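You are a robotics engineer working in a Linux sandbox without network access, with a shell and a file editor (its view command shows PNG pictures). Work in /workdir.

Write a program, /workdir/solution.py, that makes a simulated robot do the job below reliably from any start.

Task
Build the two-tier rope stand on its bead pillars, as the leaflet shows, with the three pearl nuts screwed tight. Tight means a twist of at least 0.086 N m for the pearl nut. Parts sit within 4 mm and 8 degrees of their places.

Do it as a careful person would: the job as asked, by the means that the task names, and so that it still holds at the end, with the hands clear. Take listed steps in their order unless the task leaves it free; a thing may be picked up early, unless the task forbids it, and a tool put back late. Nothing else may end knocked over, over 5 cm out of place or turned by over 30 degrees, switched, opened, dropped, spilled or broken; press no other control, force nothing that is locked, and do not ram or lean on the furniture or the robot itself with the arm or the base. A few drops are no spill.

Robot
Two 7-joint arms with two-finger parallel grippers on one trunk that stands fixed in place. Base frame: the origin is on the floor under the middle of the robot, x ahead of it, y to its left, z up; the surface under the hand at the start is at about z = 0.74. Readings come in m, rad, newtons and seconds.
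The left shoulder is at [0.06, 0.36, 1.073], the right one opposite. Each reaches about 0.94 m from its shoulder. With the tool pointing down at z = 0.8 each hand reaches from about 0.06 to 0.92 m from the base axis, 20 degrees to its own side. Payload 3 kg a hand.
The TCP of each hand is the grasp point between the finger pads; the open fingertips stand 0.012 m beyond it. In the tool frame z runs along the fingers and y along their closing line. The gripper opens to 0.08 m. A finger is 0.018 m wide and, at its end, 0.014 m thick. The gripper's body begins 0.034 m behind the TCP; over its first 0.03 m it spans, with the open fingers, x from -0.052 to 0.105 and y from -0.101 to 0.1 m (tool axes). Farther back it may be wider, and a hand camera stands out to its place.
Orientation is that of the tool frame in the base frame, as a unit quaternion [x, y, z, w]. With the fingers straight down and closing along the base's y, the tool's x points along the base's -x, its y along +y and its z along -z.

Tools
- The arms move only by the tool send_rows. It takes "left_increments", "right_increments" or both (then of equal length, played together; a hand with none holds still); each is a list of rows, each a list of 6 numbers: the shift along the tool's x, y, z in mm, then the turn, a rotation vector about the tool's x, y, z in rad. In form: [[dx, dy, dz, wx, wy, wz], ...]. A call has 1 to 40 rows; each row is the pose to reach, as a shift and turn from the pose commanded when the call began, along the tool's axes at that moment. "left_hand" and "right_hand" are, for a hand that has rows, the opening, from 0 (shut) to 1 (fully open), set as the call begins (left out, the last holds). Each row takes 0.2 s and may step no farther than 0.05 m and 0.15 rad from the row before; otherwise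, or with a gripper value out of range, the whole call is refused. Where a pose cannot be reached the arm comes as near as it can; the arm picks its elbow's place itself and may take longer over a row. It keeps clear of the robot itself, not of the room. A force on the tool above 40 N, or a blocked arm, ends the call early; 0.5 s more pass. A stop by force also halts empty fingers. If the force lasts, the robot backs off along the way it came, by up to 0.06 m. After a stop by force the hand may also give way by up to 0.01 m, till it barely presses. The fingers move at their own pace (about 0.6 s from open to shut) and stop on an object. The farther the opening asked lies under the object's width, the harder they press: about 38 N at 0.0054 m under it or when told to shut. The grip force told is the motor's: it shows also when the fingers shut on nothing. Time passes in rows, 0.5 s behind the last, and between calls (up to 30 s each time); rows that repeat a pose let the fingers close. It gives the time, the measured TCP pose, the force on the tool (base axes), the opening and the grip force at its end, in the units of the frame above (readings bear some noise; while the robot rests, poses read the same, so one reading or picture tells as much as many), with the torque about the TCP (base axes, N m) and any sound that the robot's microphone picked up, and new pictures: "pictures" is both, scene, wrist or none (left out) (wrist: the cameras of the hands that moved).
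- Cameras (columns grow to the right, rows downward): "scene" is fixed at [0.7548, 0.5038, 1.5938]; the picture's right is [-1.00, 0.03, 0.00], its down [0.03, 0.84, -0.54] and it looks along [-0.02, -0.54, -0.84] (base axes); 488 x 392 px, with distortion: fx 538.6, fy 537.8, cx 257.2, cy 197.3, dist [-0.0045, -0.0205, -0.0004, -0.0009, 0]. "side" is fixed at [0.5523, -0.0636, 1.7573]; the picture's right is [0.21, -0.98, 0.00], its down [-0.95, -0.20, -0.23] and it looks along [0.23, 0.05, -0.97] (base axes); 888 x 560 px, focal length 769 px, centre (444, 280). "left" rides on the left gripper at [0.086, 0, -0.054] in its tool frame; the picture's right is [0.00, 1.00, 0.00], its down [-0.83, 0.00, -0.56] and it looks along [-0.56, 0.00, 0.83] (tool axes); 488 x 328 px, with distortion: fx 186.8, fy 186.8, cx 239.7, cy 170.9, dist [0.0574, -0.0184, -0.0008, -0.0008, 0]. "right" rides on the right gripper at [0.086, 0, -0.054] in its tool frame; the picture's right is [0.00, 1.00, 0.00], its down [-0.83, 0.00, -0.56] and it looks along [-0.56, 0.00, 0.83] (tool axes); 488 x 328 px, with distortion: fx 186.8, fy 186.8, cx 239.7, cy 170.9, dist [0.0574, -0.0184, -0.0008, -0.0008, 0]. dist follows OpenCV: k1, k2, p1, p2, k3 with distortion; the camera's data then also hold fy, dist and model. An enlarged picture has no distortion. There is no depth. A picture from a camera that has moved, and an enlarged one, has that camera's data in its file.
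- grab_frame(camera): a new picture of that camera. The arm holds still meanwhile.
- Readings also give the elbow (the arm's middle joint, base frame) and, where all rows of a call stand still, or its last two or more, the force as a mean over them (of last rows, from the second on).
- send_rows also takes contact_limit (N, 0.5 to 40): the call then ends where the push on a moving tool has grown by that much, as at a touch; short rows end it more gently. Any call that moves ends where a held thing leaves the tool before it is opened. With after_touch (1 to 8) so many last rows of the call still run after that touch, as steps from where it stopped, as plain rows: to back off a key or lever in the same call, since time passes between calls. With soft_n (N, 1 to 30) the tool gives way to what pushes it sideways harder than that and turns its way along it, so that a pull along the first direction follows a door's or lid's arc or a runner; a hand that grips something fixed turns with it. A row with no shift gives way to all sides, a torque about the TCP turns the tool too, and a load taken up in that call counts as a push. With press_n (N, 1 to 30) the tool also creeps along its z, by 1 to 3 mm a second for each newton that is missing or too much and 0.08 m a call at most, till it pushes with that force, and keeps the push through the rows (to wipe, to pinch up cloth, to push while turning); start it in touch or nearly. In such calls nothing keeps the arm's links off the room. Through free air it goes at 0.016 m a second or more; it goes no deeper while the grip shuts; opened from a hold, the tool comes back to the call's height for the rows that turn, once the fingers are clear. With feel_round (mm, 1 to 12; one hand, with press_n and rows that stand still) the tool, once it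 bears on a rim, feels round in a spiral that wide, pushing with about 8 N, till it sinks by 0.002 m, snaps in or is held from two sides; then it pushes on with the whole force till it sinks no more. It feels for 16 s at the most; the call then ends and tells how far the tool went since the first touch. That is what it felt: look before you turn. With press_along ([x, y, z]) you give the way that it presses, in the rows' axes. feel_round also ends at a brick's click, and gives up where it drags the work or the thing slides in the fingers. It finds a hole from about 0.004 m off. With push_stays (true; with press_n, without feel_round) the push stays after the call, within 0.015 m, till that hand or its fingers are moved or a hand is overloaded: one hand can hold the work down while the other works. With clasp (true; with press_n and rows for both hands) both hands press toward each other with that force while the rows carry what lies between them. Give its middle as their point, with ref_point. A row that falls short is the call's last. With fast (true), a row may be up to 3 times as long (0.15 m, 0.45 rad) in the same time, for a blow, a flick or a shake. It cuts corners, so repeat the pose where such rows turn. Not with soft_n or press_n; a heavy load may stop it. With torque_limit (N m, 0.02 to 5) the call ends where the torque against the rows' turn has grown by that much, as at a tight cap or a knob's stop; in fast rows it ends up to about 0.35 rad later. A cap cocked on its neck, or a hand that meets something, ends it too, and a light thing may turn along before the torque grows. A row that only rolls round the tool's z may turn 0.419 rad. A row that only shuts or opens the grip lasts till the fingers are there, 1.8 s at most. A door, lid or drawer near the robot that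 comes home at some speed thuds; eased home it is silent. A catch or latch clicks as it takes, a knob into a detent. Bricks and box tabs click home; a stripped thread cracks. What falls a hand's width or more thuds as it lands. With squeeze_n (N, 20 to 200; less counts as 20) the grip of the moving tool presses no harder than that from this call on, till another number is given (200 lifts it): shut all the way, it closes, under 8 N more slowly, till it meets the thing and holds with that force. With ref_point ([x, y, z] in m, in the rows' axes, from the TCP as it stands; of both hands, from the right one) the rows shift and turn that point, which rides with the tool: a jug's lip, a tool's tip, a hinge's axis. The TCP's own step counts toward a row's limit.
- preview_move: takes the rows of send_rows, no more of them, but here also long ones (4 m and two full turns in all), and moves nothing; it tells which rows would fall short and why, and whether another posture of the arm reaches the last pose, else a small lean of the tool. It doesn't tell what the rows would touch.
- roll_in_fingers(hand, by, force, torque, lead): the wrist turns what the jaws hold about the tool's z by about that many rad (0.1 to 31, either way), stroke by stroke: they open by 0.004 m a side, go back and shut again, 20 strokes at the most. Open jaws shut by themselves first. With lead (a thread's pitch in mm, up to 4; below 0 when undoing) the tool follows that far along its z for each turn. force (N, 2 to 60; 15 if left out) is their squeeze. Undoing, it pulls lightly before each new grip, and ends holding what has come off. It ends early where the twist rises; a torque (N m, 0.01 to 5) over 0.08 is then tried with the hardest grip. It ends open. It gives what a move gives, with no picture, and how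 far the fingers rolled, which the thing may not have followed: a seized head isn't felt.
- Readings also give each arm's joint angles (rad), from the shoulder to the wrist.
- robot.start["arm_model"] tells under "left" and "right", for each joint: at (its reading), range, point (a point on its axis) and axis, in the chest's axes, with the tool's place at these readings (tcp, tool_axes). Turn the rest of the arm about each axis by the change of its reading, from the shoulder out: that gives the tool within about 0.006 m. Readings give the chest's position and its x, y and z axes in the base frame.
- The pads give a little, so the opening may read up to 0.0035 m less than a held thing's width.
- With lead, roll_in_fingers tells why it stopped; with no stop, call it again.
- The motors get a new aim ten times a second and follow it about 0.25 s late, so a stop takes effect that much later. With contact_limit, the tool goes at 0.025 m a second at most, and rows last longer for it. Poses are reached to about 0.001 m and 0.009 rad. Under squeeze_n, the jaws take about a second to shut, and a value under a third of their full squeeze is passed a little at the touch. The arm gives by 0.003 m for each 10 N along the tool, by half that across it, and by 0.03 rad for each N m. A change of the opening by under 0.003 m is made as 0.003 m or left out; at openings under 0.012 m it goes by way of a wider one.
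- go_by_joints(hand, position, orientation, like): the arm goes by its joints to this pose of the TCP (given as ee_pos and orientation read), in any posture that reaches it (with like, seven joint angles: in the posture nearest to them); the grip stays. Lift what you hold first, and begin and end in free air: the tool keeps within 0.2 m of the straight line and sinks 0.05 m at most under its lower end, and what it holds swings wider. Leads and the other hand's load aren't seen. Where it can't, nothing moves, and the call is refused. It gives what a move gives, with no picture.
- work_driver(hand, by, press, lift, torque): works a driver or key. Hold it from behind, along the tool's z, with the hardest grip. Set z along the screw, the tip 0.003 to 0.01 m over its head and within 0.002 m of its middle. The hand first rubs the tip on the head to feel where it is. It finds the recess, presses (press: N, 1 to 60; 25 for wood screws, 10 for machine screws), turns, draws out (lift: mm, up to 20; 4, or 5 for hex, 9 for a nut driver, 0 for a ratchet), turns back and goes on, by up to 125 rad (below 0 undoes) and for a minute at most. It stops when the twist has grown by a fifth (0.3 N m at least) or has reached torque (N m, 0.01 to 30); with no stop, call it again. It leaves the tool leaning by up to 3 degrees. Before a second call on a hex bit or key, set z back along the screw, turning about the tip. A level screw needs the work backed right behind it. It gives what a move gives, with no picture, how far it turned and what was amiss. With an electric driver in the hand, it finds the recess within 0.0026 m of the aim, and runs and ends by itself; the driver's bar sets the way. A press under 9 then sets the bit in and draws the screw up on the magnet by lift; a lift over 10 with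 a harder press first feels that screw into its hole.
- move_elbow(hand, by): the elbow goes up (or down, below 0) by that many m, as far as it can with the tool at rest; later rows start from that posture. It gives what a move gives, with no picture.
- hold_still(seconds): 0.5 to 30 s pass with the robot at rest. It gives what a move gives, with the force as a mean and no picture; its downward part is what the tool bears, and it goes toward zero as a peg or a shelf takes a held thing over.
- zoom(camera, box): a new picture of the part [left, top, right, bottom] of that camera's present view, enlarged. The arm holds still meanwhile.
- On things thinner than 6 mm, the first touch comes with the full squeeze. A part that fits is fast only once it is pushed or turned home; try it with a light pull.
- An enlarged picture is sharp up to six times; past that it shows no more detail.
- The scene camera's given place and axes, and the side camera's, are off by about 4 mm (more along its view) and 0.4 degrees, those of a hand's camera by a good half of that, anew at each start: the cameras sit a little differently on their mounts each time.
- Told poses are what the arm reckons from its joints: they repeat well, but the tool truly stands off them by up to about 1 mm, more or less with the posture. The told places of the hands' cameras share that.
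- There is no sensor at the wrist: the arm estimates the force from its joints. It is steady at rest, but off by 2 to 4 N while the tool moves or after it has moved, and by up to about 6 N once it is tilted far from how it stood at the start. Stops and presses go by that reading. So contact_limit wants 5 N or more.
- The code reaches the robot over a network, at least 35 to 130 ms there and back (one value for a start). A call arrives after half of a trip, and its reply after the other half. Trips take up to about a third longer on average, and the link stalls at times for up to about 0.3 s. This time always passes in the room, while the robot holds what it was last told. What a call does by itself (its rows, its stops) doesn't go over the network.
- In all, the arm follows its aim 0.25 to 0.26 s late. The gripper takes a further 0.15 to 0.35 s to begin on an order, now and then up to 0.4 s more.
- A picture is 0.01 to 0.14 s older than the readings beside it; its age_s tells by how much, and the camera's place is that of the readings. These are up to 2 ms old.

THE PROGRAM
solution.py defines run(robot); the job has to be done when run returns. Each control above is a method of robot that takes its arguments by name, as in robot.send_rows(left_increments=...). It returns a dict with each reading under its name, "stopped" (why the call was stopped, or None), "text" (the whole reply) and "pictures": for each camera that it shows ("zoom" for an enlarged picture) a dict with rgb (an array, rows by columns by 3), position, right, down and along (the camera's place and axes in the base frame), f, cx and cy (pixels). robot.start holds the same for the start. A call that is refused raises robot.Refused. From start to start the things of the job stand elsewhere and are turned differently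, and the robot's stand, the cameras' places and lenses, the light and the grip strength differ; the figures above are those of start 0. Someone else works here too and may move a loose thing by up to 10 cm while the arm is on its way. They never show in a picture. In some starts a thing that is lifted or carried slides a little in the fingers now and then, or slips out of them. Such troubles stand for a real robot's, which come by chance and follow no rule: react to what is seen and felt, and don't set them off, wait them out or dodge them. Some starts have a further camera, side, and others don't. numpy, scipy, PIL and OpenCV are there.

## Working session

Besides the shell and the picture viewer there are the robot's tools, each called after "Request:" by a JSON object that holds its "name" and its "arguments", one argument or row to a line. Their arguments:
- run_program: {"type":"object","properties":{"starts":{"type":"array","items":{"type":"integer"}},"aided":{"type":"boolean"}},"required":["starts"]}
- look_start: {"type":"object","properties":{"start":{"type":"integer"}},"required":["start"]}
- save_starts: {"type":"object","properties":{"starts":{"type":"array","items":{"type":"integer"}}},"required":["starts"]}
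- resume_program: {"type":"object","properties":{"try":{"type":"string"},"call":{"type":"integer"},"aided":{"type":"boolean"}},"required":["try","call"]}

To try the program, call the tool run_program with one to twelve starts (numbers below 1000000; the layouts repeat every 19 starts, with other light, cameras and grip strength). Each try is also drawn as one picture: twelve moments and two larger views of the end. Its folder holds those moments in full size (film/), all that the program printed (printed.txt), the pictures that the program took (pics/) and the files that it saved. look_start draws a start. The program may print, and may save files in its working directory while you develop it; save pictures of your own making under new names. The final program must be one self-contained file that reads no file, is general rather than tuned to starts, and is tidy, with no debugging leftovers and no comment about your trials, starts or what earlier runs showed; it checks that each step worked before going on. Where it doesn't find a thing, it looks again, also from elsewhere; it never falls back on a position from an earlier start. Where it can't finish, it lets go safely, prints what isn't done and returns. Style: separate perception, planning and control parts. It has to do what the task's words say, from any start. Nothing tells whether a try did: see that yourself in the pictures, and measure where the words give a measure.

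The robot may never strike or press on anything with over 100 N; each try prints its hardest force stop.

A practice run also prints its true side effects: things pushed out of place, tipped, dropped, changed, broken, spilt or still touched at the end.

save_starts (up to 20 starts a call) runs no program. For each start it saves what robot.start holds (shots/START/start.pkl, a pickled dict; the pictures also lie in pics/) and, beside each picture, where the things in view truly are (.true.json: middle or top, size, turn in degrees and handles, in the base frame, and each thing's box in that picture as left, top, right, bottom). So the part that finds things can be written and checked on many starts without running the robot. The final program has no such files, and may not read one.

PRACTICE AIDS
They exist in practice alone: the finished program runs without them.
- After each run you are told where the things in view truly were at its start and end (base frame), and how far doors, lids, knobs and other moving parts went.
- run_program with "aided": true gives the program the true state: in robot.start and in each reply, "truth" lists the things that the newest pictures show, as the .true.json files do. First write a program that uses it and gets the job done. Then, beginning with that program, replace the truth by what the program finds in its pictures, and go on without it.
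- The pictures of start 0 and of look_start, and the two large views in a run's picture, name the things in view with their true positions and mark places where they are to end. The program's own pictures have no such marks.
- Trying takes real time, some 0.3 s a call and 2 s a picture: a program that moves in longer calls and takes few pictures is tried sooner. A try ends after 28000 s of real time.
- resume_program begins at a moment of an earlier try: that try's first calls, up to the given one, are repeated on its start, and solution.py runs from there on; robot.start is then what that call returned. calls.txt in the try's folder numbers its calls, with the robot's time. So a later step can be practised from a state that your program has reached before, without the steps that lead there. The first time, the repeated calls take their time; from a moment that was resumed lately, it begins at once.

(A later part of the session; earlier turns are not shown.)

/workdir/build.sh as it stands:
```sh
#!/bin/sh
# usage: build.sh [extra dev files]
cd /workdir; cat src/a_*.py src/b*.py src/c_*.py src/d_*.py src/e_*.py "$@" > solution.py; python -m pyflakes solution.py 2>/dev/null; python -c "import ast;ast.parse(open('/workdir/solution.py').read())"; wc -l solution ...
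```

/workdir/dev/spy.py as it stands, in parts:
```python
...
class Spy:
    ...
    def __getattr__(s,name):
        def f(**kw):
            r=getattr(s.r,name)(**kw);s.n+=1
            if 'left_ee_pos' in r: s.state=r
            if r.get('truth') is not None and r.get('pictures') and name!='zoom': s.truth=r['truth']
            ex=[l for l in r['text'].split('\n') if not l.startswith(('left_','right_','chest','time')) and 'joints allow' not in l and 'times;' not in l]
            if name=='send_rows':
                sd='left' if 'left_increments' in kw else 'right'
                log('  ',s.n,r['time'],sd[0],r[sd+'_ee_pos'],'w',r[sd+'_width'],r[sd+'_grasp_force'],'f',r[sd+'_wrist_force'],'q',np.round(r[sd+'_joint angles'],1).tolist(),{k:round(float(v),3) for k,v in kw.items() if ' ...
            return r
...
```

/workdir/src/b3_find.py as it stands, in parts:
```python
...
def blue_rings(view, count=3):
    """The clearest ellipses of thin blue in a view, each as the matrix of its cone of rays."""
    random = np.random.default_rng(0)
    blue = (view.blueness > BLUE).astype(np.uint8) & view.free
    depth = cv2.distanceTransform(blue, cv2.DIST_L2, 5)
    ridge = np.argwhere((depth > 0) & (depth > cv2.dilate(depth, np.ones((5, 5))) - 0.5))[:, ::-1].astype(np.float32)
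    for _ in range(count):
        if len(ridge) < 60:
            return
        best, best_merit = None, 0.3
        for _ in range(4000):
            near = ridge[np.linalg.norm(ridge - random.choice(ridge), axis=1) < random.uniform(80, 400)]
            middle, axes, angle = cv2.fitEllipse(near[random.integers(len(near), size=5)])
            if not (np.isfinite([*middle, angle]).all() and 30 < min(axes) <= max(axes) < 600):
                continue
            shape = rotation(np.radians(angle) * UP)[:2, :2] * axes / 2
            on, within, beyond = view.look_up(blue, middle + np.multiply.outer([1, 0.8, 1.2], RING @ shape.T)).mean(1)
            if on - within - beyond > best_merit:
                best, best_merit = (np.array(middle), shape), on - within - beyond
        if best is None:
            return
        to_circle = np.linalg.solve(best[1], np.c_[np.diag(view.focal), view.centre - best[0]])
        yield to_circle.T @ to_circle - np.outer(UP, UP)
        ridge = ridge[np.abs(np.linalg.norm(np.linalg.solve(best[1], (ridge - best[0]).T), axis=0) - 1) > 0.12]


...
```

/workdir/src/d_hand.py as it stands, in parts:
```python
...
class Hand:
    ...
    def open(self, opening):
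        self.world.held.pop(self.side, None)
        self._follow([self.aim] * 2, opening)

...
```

```bash
cd /workdir; awk '/nip_up/{c=14} c>0{print; c--}' runs/019_start0/log.txt | cut -c1-260; echo; grep "~" runs/019_start0/log.txt | tail -75 | cut -c1-170; tail -22 runs/019_start0/log.txt | cut -c1-200
```

```text
[877] > 353 nip_up right 0
[888]    354 417.0 r [0.7344, -0.0201, 0.8746] w 0.0243 22.3 f [-6.1, -3.4, 11.5] q [0.1, 1.0, 0.6, 1.2, -0.6, 1.1, -3.0] {'press_n': 10.0, 'push_stays': 1.0} 
[908]    355 418.9 r [0.7343, -0.0195, 0.8742] w 0.0243 22.4 f [-3.7, -1.5, 9.0] q [0.1, 1.0, 0.5, 1.2, -0.5, 1.1, -2.2] {'press_n': 10.0, 'push_stays': 1.0} 
[924]    356 420.9 r [0.7348, -0.0189, 0.874] w 0.0243 22.2 f [-3.3, 1.4, 8.2] q [0.2, 0.9, 0.4, 1.2, -0.3, 1.0, -1.5] {'press_n': 10.0, 'push_stays': 1.0} 
[941]    357 422.9 r [0.7357, -0.0188, 0.8738] w 0.0243 22.1 f [0.9, 1.5, 9.7] q [0.3, 0.9, 0.2, 1.2, -0.2, 1.0, -0.7] {'press_n': 10.0, 'push_stays': 1.0} 
[956]    358 424.9 r [0.7363, -0.0194, 0.8737] w 0.0243 22.6 f [0.2, 1.2, 8.0] q [0.4, 0.9, 0.1, 1.2, -0.1, 1.0, 0.0] {'press_n': 10.0, 'push_stays': 1.0} 
[965]    359 426.8 r [0.7356, -0.0199, 0.8728] w 0.0243 23.2 f [0.2, -0.2, 11.0] q [0.5, 0.9, -0.0, 1.2, 0.0, 1.0, 0.8] {'press_n': 10.0, 'push_stays': 1.0} 
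[969]    360 427.8 r [0.7356, -0.0199, 0.8728] w 0.0243 22.5 f [0.3, 0.4, 5.3] q [0.5, 0.9, -0.0, 1.2, 0.0, 1.0, 0.8] {} 
[973]    361 429.6 r [0.7355, -0.0199, 0.8728] w 0.0342 0.1 f [-1.1, -0.9, 1.3] q [0.5, 0.9, -0.0, 1.2, 0.0, 1.0, 0.8] {'right_hand': 0.425} 
[975]    362 431.1 r [0.7339, -0.0205, 0.8814] w 0.0342 0.0 f [-2.1, -1.5, -0.3] q [0.5, 0.9, -0.0, 1.2, 0.0, 1.0, 0.8] {} 
[975]    363 432.1 r [0.7338, -0.0208, 0.9108] w 0.0342 0.0 f [-0.4, 1.2, -0.9] q [0.5, 0.8, -0.0, 1.2, 0.0, 1.1, 0.8] {} 
[975] > 363 fit_part 1
[976] > 363 pick_up right nut [ 0.6854 -0.276   0.7699] tilt 0 [ 0.6854 -0.276   0.7749 10.      0.      0.    ]
[978]    364 435.5 r [0.6846, -0.2761, 0.8255] w 0.0403 0.1 f [-1.1, -0.2, 1.3] q [0.1, 0.6, -0.0, 1.9, 0.0, 0.7, -0.0] {'right_hand': 0.5} 
[1224] > 454 nip_up right 1
[1230]    455 557.8 r [0.662, 0.0178, 0.8756] w 0.0239 22.5 f [-5.2, -2.1, 11.3] q [0.1, 0.8, 0.6, 1.5, -0.5, 1.0, -2.9] {'press_n': 10.0, 'push_stays': 1.0} 
[1240]    456 559.9 r [0.662, 0.0184, 0.8754] w 0.0239 22.5 f [-6.1, -0.7, 7.6] q [0.2, 0.8, 0.4, 1.5, -0.4, 0.9, -2.2] {'press_n': 10.0, 'push_stays': 1.0} 
[1250]    457 561.9 r [0.6622, 0.0189, 0.8752] w 0.0239 23.0 f [-2.8, -1.0, 8.3] q [0.3, 0.8, 0.3, 1.5, -0.3, 0.9, -1.5] {'press_n': 10.0, 'push_stays': 1.0} 
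[1260]    458 563.8 r [0.663, 0.0193, 0.8749] w 0.0239 22.6 f [-2.9, -2.1, 10.2] q [0.4, 0.7, 0.2, 1.5, -0.1, 0.9, -0.7] {'press_n': 10.0, 'push_stays': 1.0} 
[1270]    459 565.8 r [0.6635, 0.0189, 0.8747] w 0.0239 22.6 f [0.2, -0.1, 9.3] q [0.5, 0.7, 0.0, 1.5, -0.0, 0.9, 0.0] {'press_n': 10.0, 'push_stays': 1.0} 
[1279]    460 567.8 r [0.6635, 0.0183, 0.8742] w 0.0243 22.9 f [-0.5, 0.4, 7.5] q [0.6, 0.7, -0.1, 1.5, 0.1, 0.9, 0.7] {'press_n': 10.0, 'push_stays': 1.0} 
[1290]    461 569.7 r [0.6634, 0.0177, 0.8724] w 0.0243 23.5 f [-5.2, -2.4, 9.3] q [0.8, 0.7, -0.2, 1.5, 0.2, 0.9, 1.5] {'press_n': 10.0, 'push_stays': 1.0} 
[1295]    462 570.7 r [0.6635, 0.0178, 0.8724] w 0.0243 23.2 f [-3.3, -1.9, 5.5] q [0.8, 0.7, -0.2, 1.5, 0.2, 0.9, 1.5] {} 
[1301]    463 572.5 r [0.6635, 0.0178, 0.8724] w 0.0342 0.1 f [-2.4, -0.1, -0.4] q [0.8, 0.7, -0.2, 1.5, 0.2, 0.9, 1.5] {'right_hand': 0.425} 
[1301]    464 573.3 r [0.6616, 0.0175, 0.8804] w 0.0342 0.0 f [-1.7, 0.9, -0.6] q [0.8, 0.7, -0.2, 1.5, 0.2, 0.9, 1.5] {} 
[1302]    465 574.3 r [0.6621, 0.0179, 0.9108] w 0.0342 0.1 f [-3.1, -0.7, -1.6] q [0.8, 0.7, -0.3, 1.5, 0.2, 1.0, 1.5] {} 
[1302] > 465 fit_part 2
[1302] > 465 pick_up right nut [ 0.6854 -0.2005  0.7696] tilt 0 [ 0.6854 -0.2005  0.7746 40.      0.      0.    ]
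[1567] > 556 nip_up right 2
[1573]    557 698.2 r [0.6592, -0.0605, 0.8749] w 0.0243 22.3 f [-6.4, -2.5, 10.2] q [0.1, 0.6, 0.4, 1.7, -0.3, 0.8, -3.1] {'press_n': 10.0, 'push_stays': 1.0} 
[1583]    558 700.2 r [0.6593, -0.0602, 0.8747] w 0.0243 22.1 f [-4.1, -2.0, 8.4] q [0.3, 0.6, 0.2, 1.7, -0.2, 0.8, -2.3] {'press_n': 10.0, 'push_stays': 1.0} 
[1593]    559 702.2 r [0.6595, -0.06, 0.8746] w 0.0243 22.5 f [-4.8, -1.1, 8.7] q [0.4, 0.6, 0.1, 1.7, -0.1, 0.8, -1.6] {'press_n': 10.0, 'push_stays': 1.0} 
[1604]    560 704.1 r [0.6599, -0.0599, 0.8743] w 0.0243 22.5 f [-2.9, 0.1, 10.5] q [0.5, 0.6, -0.0, 1.7, 0.0, 0.8, -0.8] {'press_n': 10.0, 'push_stays': 1.0} 
[1614]    561 706.1 r [0.6601, -0.06, 0.8741] w 0.0243 22.7 f [-3.5, -1.7, 11.1] q [0.6, 0.6, -0.2, 1.7, 0.1, 0.8, -0.1] {'press_n': 10.0, 'push_stays': 1.0} 
[1625]    562 708.1 r [0.6606, -0.0602, 0.8739] w 0.0243 22.9 f [-1.2, -3.1, 8.4] q [0.7, 0.6, -0.3, 1.7, 0.3, 0.8, 0.6] {'press_n': 10.0, 'push_stays': 1.0} 
[1636]    563 710.1 r [0.6604, -0.061, 0.8721] w 0.0243 23.0 f [-2.8, -3.1, 10.8] q [0.8, 0.7, -0.4, 1.7, 0.4, 0.8, 1.4] {'press_n': 10.0, 'push_stays': 1.0} 
[1641]    564 711.0 r [0.6604, -0.0609, 0.8721] w 0.0243 22.3 f [-1.3, -3.6, 6.0] q [0.8, 0.7, -0.4, 1.7, 0.4, 0.8, 1.4] {} 
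[1646]    565 712.7 r [0.6603, -0.0609, 0.8721] w 0.0342 0.0 f [-1.3, -0.4, 0.0] q [0.8, 0.7, -0.4, 1.7, 0.4, 0.8, 1.4] {'right_hand': 0.425} 
[1647]    566 713.4 r [0.6595, -0.0607, 0.8819] w 0.0342 0.1 f [-0.6, -0.4, -1.9] q [0.9, 0.6, -0.4, 1.7, 0.4, 0.9, 1.4] {} 
[1648]    567 714.4 r [0.6593, -0.0611, 0.9114] w 0.0342 0.1 f [0.0, 0.3, -2.0] q [0.9, 0.6, -0.5, 1.7, 0.3, 0.9, 1.4] {} 
[1648] > 567 slide_stand [ 0.7993 -0.0515  0.7496]
[1653]    568 719.7 r [0.608, -0.0047, 0.9686] w 0.0243 0.1 f [-1.4, -0.3, -2.2] q [0.6, 0.4, -0.1, 1.8, 0.0, 1.0, -0.8] {'right_hand': 0.3} 

[268]     ~ 186 fit_part blue [0.7947 0.1798 0.7633] tilt 0 share 0.84 ERR [-0.3 -0.2  1.3] tilt 0/0
[282]     ~ 194 fit_part blue [ 0.7437 -0.0234  0.8832] tilt 0 share 0.75 ERR [-0.3 -0.4  0.2] tilt 0/0
[282]     ~ 194 fit_part blue [ 0.7437 -0.0234  0.8832] tilt 0 share 0.75 ERR [-0.3 -0.4  0.2] tilt 0/0
[283]     ~ 195 fit_stand large [ 0.6993 -0.0234  0.7496] tilt 0 share 0.64 ERR [ 0.3 -0.4  0.6] tilt 0/0 dyaw 0.4
[283]     ~ 195 fit_stand large [ 0.6993 -0.0234  0.7496] tilt 0 share 0.64 ERR [ 0.3 -0.4  0.6] tilt 0/0 dyaw 0.4
[294]     ~ 202 fit_part blue [ 0.7425 -0.0232  0.8254] tilt 0 share 0.69 ERR [-0.5  0.8  1.4] tilt 0/0
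[305]     ~ 207 fit_part blue [0.8653 0.1796 0.7635] tilt 0 share 0.89 ERR [ 0.3 -0.4  1.5] tilt 0/0
[320]     ~ 215 fit_part blue [0.6775 0.0142 0.8836] tilt 0 share 0.73 ERR [0.5 0.2 0.6] tilt 0/0
[320]     ~ 215 fit_part blue [0.6775 0.0142 0.8836] tilt 0 share 0.73 ERR [0.5 0.2 0.6] tilt 0/0
[321]     ~ 216 fit_stand large [ 0.6994 -0.0234  0.7495] tilt 0 share 0.66 ERR [ 0.4 -0.4  0.5] tilt 0/0 dyaw 0.3
[321]     ~ 216 fit_stand large [ 0.6994 -0.0234  0.7495] tilt 0 share 0.66 ERR [ 0.4 -0.4  0.5] tilt 0/0 dyaw 0.3
[330]     ~ 223 fit_part blue [0.6776 0.0146 0.8247] tilt 0 share 0.74 ERR [-0.4 -0.4  0.7] tilt 0/0
[337]     ~ 227 fit_part blue [0.8647 0.1099 0.7627] tilt 0 share 0.69 ERR [-0.3 -0.1  0.7] tilt 0/0
[352]     ~ 235 fit_part blue [ 0.6781 -0.0616  0.8845] tilt 0 share 0.77 ERR [0.1 0.4 0.5] tilt 0/0
[352]     ~ 235 fit_part blue [ 0.6781 -0.0616  0.8845] tilt 0 share 0.77 ERR [0.1 0.4 0.5] tilt 0/0
[353]     ~ 236 fit_stand large [ 0.6998 -0.0235  0.7496] tilt 0 share 0.58 ERR [ 0.8 -0.5  0.6] tilt 0/0 dyaw 0.3
[353]     ~ 236 fit_stand large [ 0.6998 -0.0235  0.7496] tilt 0 share 0.58 ERR [ 0.8 -0.5  0.6] tilt 0/0 dyaw 0.3
[362]     ~ 243 fit_part blue [ 0.6779 -0.0612  0.8244] tilt 0 share 0.61 ERR [-0.1 -0.2  0.4] tilt 0/0
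[370]     ~ 248 fit_top small [ 0.8199 -0.2653  0.7487] tilt 0 share 0.75 ERR [-0.1 -0.3  0. ] tilt 0/0 dyaw 0.1
[389]     ~ 256 fit_top small [ 0.7015 -0.0231  0.8716] tilt 0 share 0.58 ERR [-0.5 -0.  -0.1] tilt 0/0 dyaw -0.3
[389]     ~ 256 fit_top small [ 0.7015 -0.0231  0.8716] tilt 0 share 0.59 ERR [-0.5 -0.  -0.1] tilt 0/0 dyaw -0.3
[397]     ~ 262 fit_rim small [ 0.6997 -0.0233  0.8365] tilt 0 share 0.81 ERR [-0.3 -0.3 -0.2] tilt 0/0 dyaw 0.3
[402]     ~ 266 fit_part nut [ 0.6853 -0.3499  0.7715] tilt 0 share 0.89 ERR [ 0.3  0.1 -0.5] tilt 0/0
[430]     ~ 274 fit_part nut [ 0.7443 -0.0237  0.8938] tilt 0 share 0.7 ERR [ 1.3  0.3 -1.2] tilt 0/0
[430]     ~ 274 fit_part nut [ 0.742  -0.0237  0.895 ] tilt 5 share 0.72 ERR [-0.6  0.3  0.1] tilt 5/0
[431]     ~ 275 fit_stand large [ 0.6994 -0.0234  0.7489] tilt 0 share 0.66 ERR [ 0.4 -0.4 -0.1] tilt 0/0 dyaw 0.3
[431]     ~ 275 fit_stand large [ 0.6994 -0.0234  0.7489] tilt 0 share 0.66 ERR [ 0.4 -0.4 -0.1] tilt 0/0 dyaw 0.3
[472]     ~ 283 fit_part nut [ 0.7426 -0.0228  0.8716] tilt 0 share 0.77 ERR [ 0.6  0.2 -0.4] tilt 0/0
[481]     ~ 287 fit_stand large [ 0.6982 -0.0231  0.7483] tilt 0 share 0.6 ERR [ 0.2 -0.1 -0.7] tilt 0/0 dyaw -0.0
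[481]     ~ 287 fit_stand large [ 0.6982 -0.0231  0.7483] tilt 0 share 0.6 ERR [ 0.2 -0.1 -0.7] tilt 0/0 dyaw -0.1
[482]     ~ 288 fit_part nut [ 0.7411 -0.0233  0.8706] tilt 0 share 0.79 ERR [-0.9 -0.3 -1.4] tilt 0/0
[537]     ~ 297 fit_part nut [ 0.7392 -0.0221  0.8704] tilt 0 share 0.8 ERR [-0.8 -0.1 -0.6] tilt 0/0
[596]     ~ 306 fit_part nut [ 0.7386 -0.0219  0.8697] tilt 0 share 0.8 ERR [-1.4  0.1 -0.3] tilt 0/0
[656]     ~ 315 fit_part nut [ 0.7378 -0.0219  0.8692] tilt 0 share 0.82 ERR [-1.2  0.1  0.2] tilt 0/0
[714]     ~ 324 fit_part nut [ 0.7371 -0.0213  0.8683] tilt 0 share 0.81 ERR [-0.9 -0.3  0.3] tilt 0/0
[770]     ~ 333 fit_part nut [ 0.7363 -0.0213  0.8674] tilt 0 share 0.83 ERR [-0.7 -0.3 -0.6] tilt 0/0
[818]     ~ 342 fit_part nut [ 0.7353 -0.0211  0.8667] tilt 0 share 0.84 ERR [-0.7 -0.1 -0.3] tilt 0/0
[867]     ~ 351 fit_part nut [ 0.7343 -0.021   0.8661] tilt 0 share 0.86 ERR [-1.7  0.   0.1] tilt 0/0
[980]     ~ 367 fit_part nut [ 0.685  -0.2751  0.7716] tilt 0 share 0.84 ERR [ 0.  -0.1 -0.4] tilt 0/0
[997]     ~ 375 fit_part nut [0.6698 0.0173 0.8918] tilt 0 share 0.76 ERR [ 0.8  0.3 -1.2] tilt 0/0
[998]     ~ 375 fit_part nut [0.6679 0.017  0.8927] tilt 4 share 0.8 ERR [-0.7  0.1 -0.3] tilt 4/0
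[998]     ~ 376 fit_stand large [ 0.6915 -0.0214  0.7487] tilt 0 share 0.5 ERR [-0.5  0.6 -0.3] tilt 0/0 dyaw -0.5
[998]     ~ 376 fit_stand large [ 0.6915 -0.0214  0.7487] tilt 0 share 0.51 ERR [-0.5  0.6 -0.3] tilt 0/0 dyaw -0.5
[1017]     ~ 384 fit_part nut [0.669  0.0156 0.8693] tilt 0 share 0.7 ERR [ 2.  -0.4 -2.7] tilt 0/0
[1025]     ~ 388 fit_stand large [ 0.6907 -0.0205  0.7493] tilt 0 share 0.71 ERR [-0.3  0.5  0.3] tilt 0/0 dyaw 0.3
[1025]     ~ 388 fit_stand large [ 0.6907 -0.0205  0.7493] tilt 0 share 0.71 ERR [-0.3  0.5  0.3] tilt 0/0 dyaw 0.3
[1026]     ~ 389 fit_part nut [0.6666 0.0163 0.8718] tilt 0 share 0.87 ERR [-0.4  0.3 -0.2] tilt 0/0
[1054]     ~ 398 fit_part nut [0.6661 0.0162 0.871 ] tilt 0 share 0.81 ERR [-0.9  0.2 -0. ] tilt 0/0
[1080]     ~ 407 fit_part nut [0.665  0.0172 0.87  ] tilt 0 share 0.83 ERR [-1.   0.2 -0. ] tilt 0/0
[1107]     ~ 416 fit_part nut [0.6646 0.0173 0.8693] tilt 0 share 0.83 ERR [-0.4  0.3  0.3] tilt 0/0
[1132]     ~ 425 fit_part nut [0.6639 0.0171 0.8685] tilt 0 share 0.81 ERR [-0.1  0.1  0.5] tilt 0/0
[1159]     ~ 434 fit_part nut [0.6637 0.0172 0.8677] tilt 0 share 0.83 ERR [-1.3  0.2 -0.3] tilt 0/0
[1188]     ~ 443 fit_part nut [0.6626 0.0181 0.8673] tilt 0 share 0.82 ERR [-0.4  0.1  0.3] tilt 0/0
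[1219]     ~ 452 fit_part nut [0.6621 0.0177 0.8663] tilt 0 share 0.9 ERR [-0.9 -0.3  0.3] tilt 0/0
[1308]     ~ 469 fit_part nut [ 0.6854 -0.1997  0.7714] tilt 0 share 0.85 ERR [ 0.4  0.3 -0.6] tilt 0/0
[1327]     ~ 477 fit_part nut [ 0.6654 -0.0583  0.8941] tilt 0 share 0.81 ERR [ 1.4  1.7 -0.9] tilt 0/0
[1327]     ~ 477 fit_part nut [ 0.6648 -0.0588  0.8945] tilt 2 share 0.81 ERR [ 0.9  1.3 -0.5] tilt 2/0
[1328]     ~ 478 fit_stand large [ 0.6869 -0.0185  0.7488] tilt 0 share 0.62 ERR [-0.1  0.5 -0.2] tilt 0/0 dyaw 0.1
[1328]     ~ 478 fit_stand large [ 0.6869 -0.0185  0.7488] tilt 0 share 0.62 ERR [-0.1  0.5 -0.2] tilt 0/0 dyaw 0.1
[1346]     ~ 486 fit_part nut [ 0.6663 -0.0581  0.8714] tilt 0 share 0.79 ERR [ 0.3 -0.1 -0.6] tilt 0/0
[1353]     ~ 490 fit_stand large [ 0.6858 -0.0191  0.749 ] tilt 0 share 0.71 ERR [-0.2  0.9 -0. ] tilt 0/0 dyaw -0.1
[1353]     ~ 490 fit_stand large [ 0.6858 -0.0191  0.749 ] tilt 0 share 0.71 ERR [-0.2  0.9 -0. ] tilt 0/0 dyaw -0.1
[1354]     ~ 491 fit_part nut [ 0.6647 -0.0582  0.8717] tilt 0 share 0.85 ERR [-1.3 -0.2 -0.3] tilt 0/0
[1384]     ~ 500 fit_part nut [ 0.6638 -0.0589  0.8712] tilt 0 share 0.73 ERR [-0.2  0.1  0.2] tilt 0/0
[1411]     ~ 509 fit_part nut [ 0.6633 -0.0597  0.8702] tilt 0 share 0.72 ERR [-0.7  0.3  0.2] tilt 0/0
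[1437]     ~ 518 fit_part nut [ 0.6628 -0.0603  0.8696] tilt 0 share 0.78 ERR [-0.2 -0.3  0.6] tilt 0/0
[1465]     ~ 527 fit_part nut [ 0.6625 -0.0606  0.8688] tilt 0 share 0.8 ERR [-0.5  0.4  0.8] tilt 0/0
[1493]     ~ 536 fit_part nut [ 0.6609 -0.06    0.8681] tilt 0 share 0.78 ERR [-1.1  0.   0.1] tilt 0/0
[1525]     ~ 545 fit_part nut [ 0.6601 -0.0599  0.8674] tilt 0 share 0.86 ERR [-0.9  0.1  0.4] tilt 0/0
[1560]     ~ 554 fit_part nut [ 0.6593 -0.0605  0.8665] tilt 0 share 0.84 ERR [-0.7  0.5  0.5] tilt 0/0
[1655]     ~ 570 fit_stand large [ 0.6826 -0.0216  0.7488] tilt 0 share 0.67 ERR [ 0.6  0.4 -0.2] tilt 0/0 dyaw 0.7
[1655]     ~ 570 fit_stand large [ 0.6826 -0.0216  0.7488] tilt 0 share 0.68 ERR [ 0.6  0.4 -0.2] tilt 0/0 dyaw 0.5
[1657]     ~ 571 recognise [0.6114 0.0627 0.765 ] None None
[1701]     ~ 579 fit_stand large [ 0.7974 -0.0545  0.7486] tilt 0 share 0.74 ERR [ 0.4  0.5 -0.4] tilt 0/0 dyaw 0.1
[1701]     ~ 579 fit_stand large [ 0.7974 -0.0545  0.7486] tilt 0 share 0.74 ERR [ 0.4  0.5 -0.4] tilt 0/0 dyaw -0.1
[1641]    564 711.0 r [0.6604, -0.0609, 0.8721] w 0.0243 22.3 f [-1.3, -3.6, 6.0] q [0.8, 0.7, -0.4, 1.7, 0.4, 0.8, 1.4] {} 
[1646]    565 712.7 r [0.6603, -0.0609, 0.8721] w 0.0342 0.0 f [-1.3, -0.4, 0.0] q [0.8, 0.7, -0.4, 1.7, 0.4, 0.8, 1.4] {'right_hand': 0.425} 
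[1647]    566 713.4 r [0.6595, -0.0607, 0.8819] w 0.0342 0.1 f [-0.6, -0.4, -1.9] q [0.9, 0.6, -0.4, 1.7, 0.4, 0.9, 1.4] {} 
[1648]    567 714.4 r [0.6593, -0.0611, 0.9114] w 0.0342 0.1 f [0.0, 0.3, -2.0] q [0.9, 0.6, -0.5, 1.7, 0.3, 0.9, 1.4] {} 
[1648] > 567 slide_stand [ 0.7993 -0.0515  0.7496]
[1653]    568 719.7 r [0.608, -0.0047, 0.9686] w 0.0243 0.1 f [-1.4, -0.3, -2.2] q [0.6, 0.4, -0.1, 1.8, 0.0, 1.0, -0.8] {'right_hand': 0.3} 
[1655]     ~ 570 fit_stand large [ 0.6826 -0.0216  0.7488] tilt 0 share 0.67 ERR [ 0.6  0.4 -0.2] tilt 0/0 dyaw 0.7
[1655]     ~ 570 fit_stand large [ 0.6826 -0.0216  0.7488] tilt 0 share 0.68 ERR [ 0.6  0.4 -0.2] tilt 0/0 dyaw 0.5
[1657]     ~ 571 recognise [0.6114 0.0627 0.765 ] None None
[1659]    572 723.8 r [0.6098, -0.0027, 0.8924] w 0.0243 0.1 f [-1.9, 0.1, 1.4] q [0.6, 0.5, -0.0, 1.8, 0.0, 0.8, -0.8] {} 
[1661]    573 725.9 r [0.6096, -0.0026, 0.8585] w 0.0243 0.1 f [-2.6, 0.3, 2.1] q [0.6, 0.6, -0.0, 1.8, 0.0, 0.8, -0.8] {'contact_limit': 6.0} 
[1667]    574 727.3 r [0.6097, -0.0024, 0.8586] w 0.0046 38.0 f [-2.3, 0.5, 1.7] q [0.6, 0.6, -0.0, 1.8, 0.0, 0.8, -0.8] {'squeeze_n': 60.0, 'right_hand': 0.0} 
[1691]    575 730.5 r [0.7257, -0.0324, 0.8584] w 0.0046 37.4 f [-6.9, -0.7, -0.4] q [0.5, 0.9, -0.1, 1.3, 0.1, 1.0, -0.9] {} 
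[1698]    576 732.3 r [0.7262, -0.0326, 0.8584] w 0.0236 0.1 f [-3.5, -0.8, -0.4] q [0.5, 0.9, -0.1, 1.3, 0.1, 1.0, -0.9] {'right_hand': 0.3} 
[1700]    577 733.6 r [0.7263, -0.0331, 0.9672] w 0.0236 0.0 f [-1.2, -0.7, -1.2] q [0.5, 0.7, -0.1, 1.3, 0.1, 1.2, -0.9] {} 
[1701]     ~ 579 fit_stand large [ 0.7974 -0.0545  0.7486] tilt 0 share 0.74 ERR [ 0.4  0.5 -0.4] tilt 0/0 dyaw 0.1
[1701]     ~ 579 fit_stand large [ 0.7974 -0.0545  0.7486] tilt 0 share 0.74 ERR [ 0.4  0.5 -0.4] tilt 0/0 dyaw -0.1
[1701] > 579 finish
[1701] > 579 get_clear
[1702]    580 736.0 l [0.5198, 0.3297, 0.9803] w 0.0441 0.1 f [-2.1, -0.9, 2.5] q [0.4, -0.1, -0.4, 2.5, -0.1, 0.8, 0.1] {} 
[1705]    581 739.2 r [0.519, -0.3296, 0.9808] w 0.0236 0.0 f [0.0, 1.2, 1.1] q [0.4, -0.1, -0.3, 2.5, -0.1, 0.8, 0.1] {} 
[1705] PRINT The stand is built and its nuts are tight.
```

View /workdir/runs/019_start0/film.png

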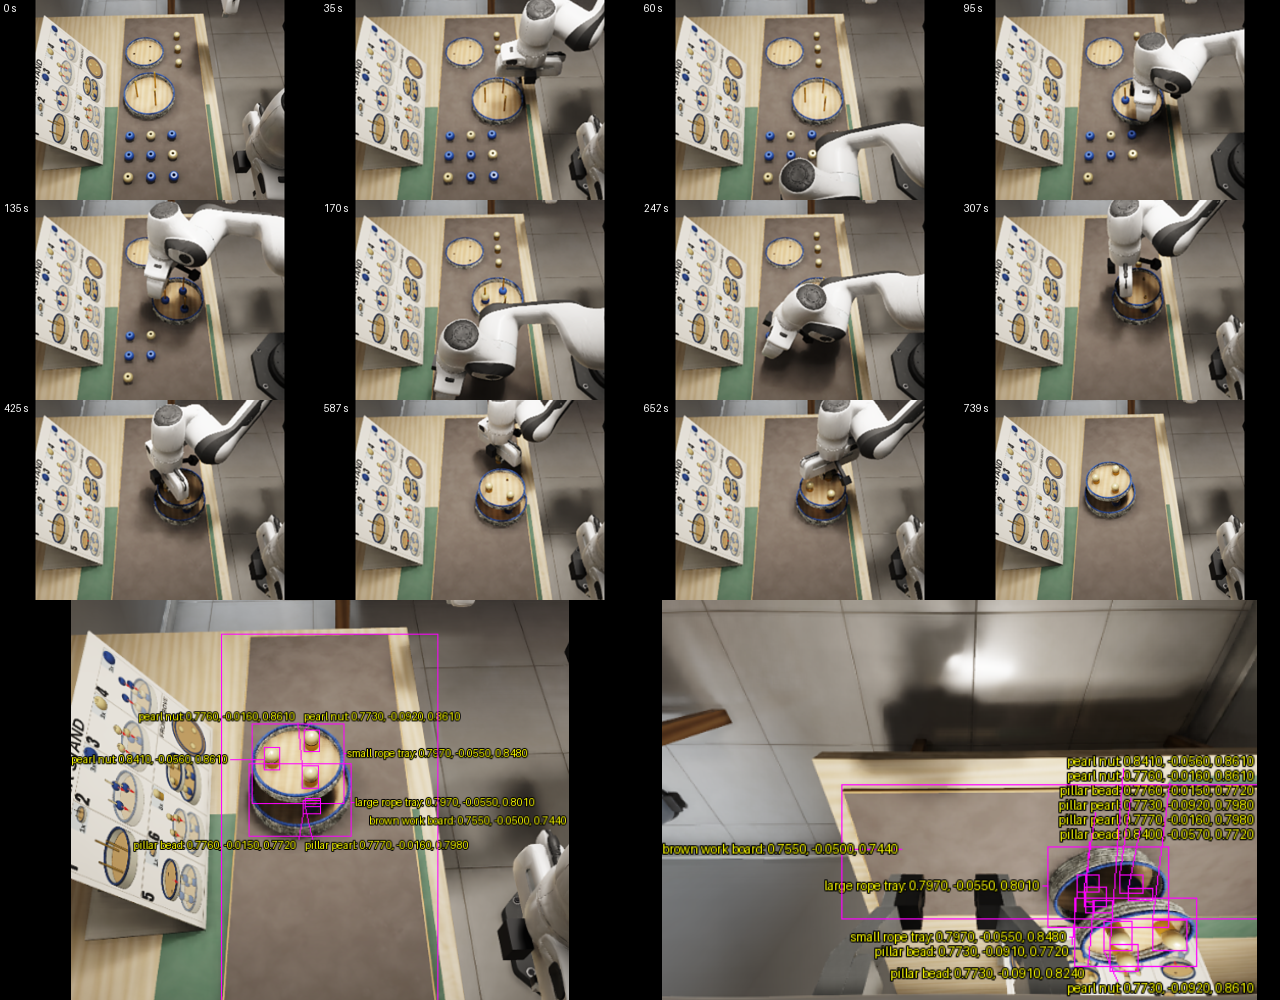

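```bash
cd /workdir; python - <<'E'
import re
p='src/b3_find.py';s=open(p).read()
s=s.replace("np.isfinite([*middle, angle]).all()","np.isfinite([*middle, *axes, angle]).all()")
open(p,'w').write(s)
p='dev/spy.py';s=open(p).read()
s=s.replace("'f',r[sd+'_wrist_force'],","'f',r[sd+'_wrist_force'],'tz',r[sd+'_wrist_torque'][2],")
open(p,'w').write(s)
E
./build.sh dev/spy.py
```

```text
1701 solution.py
```

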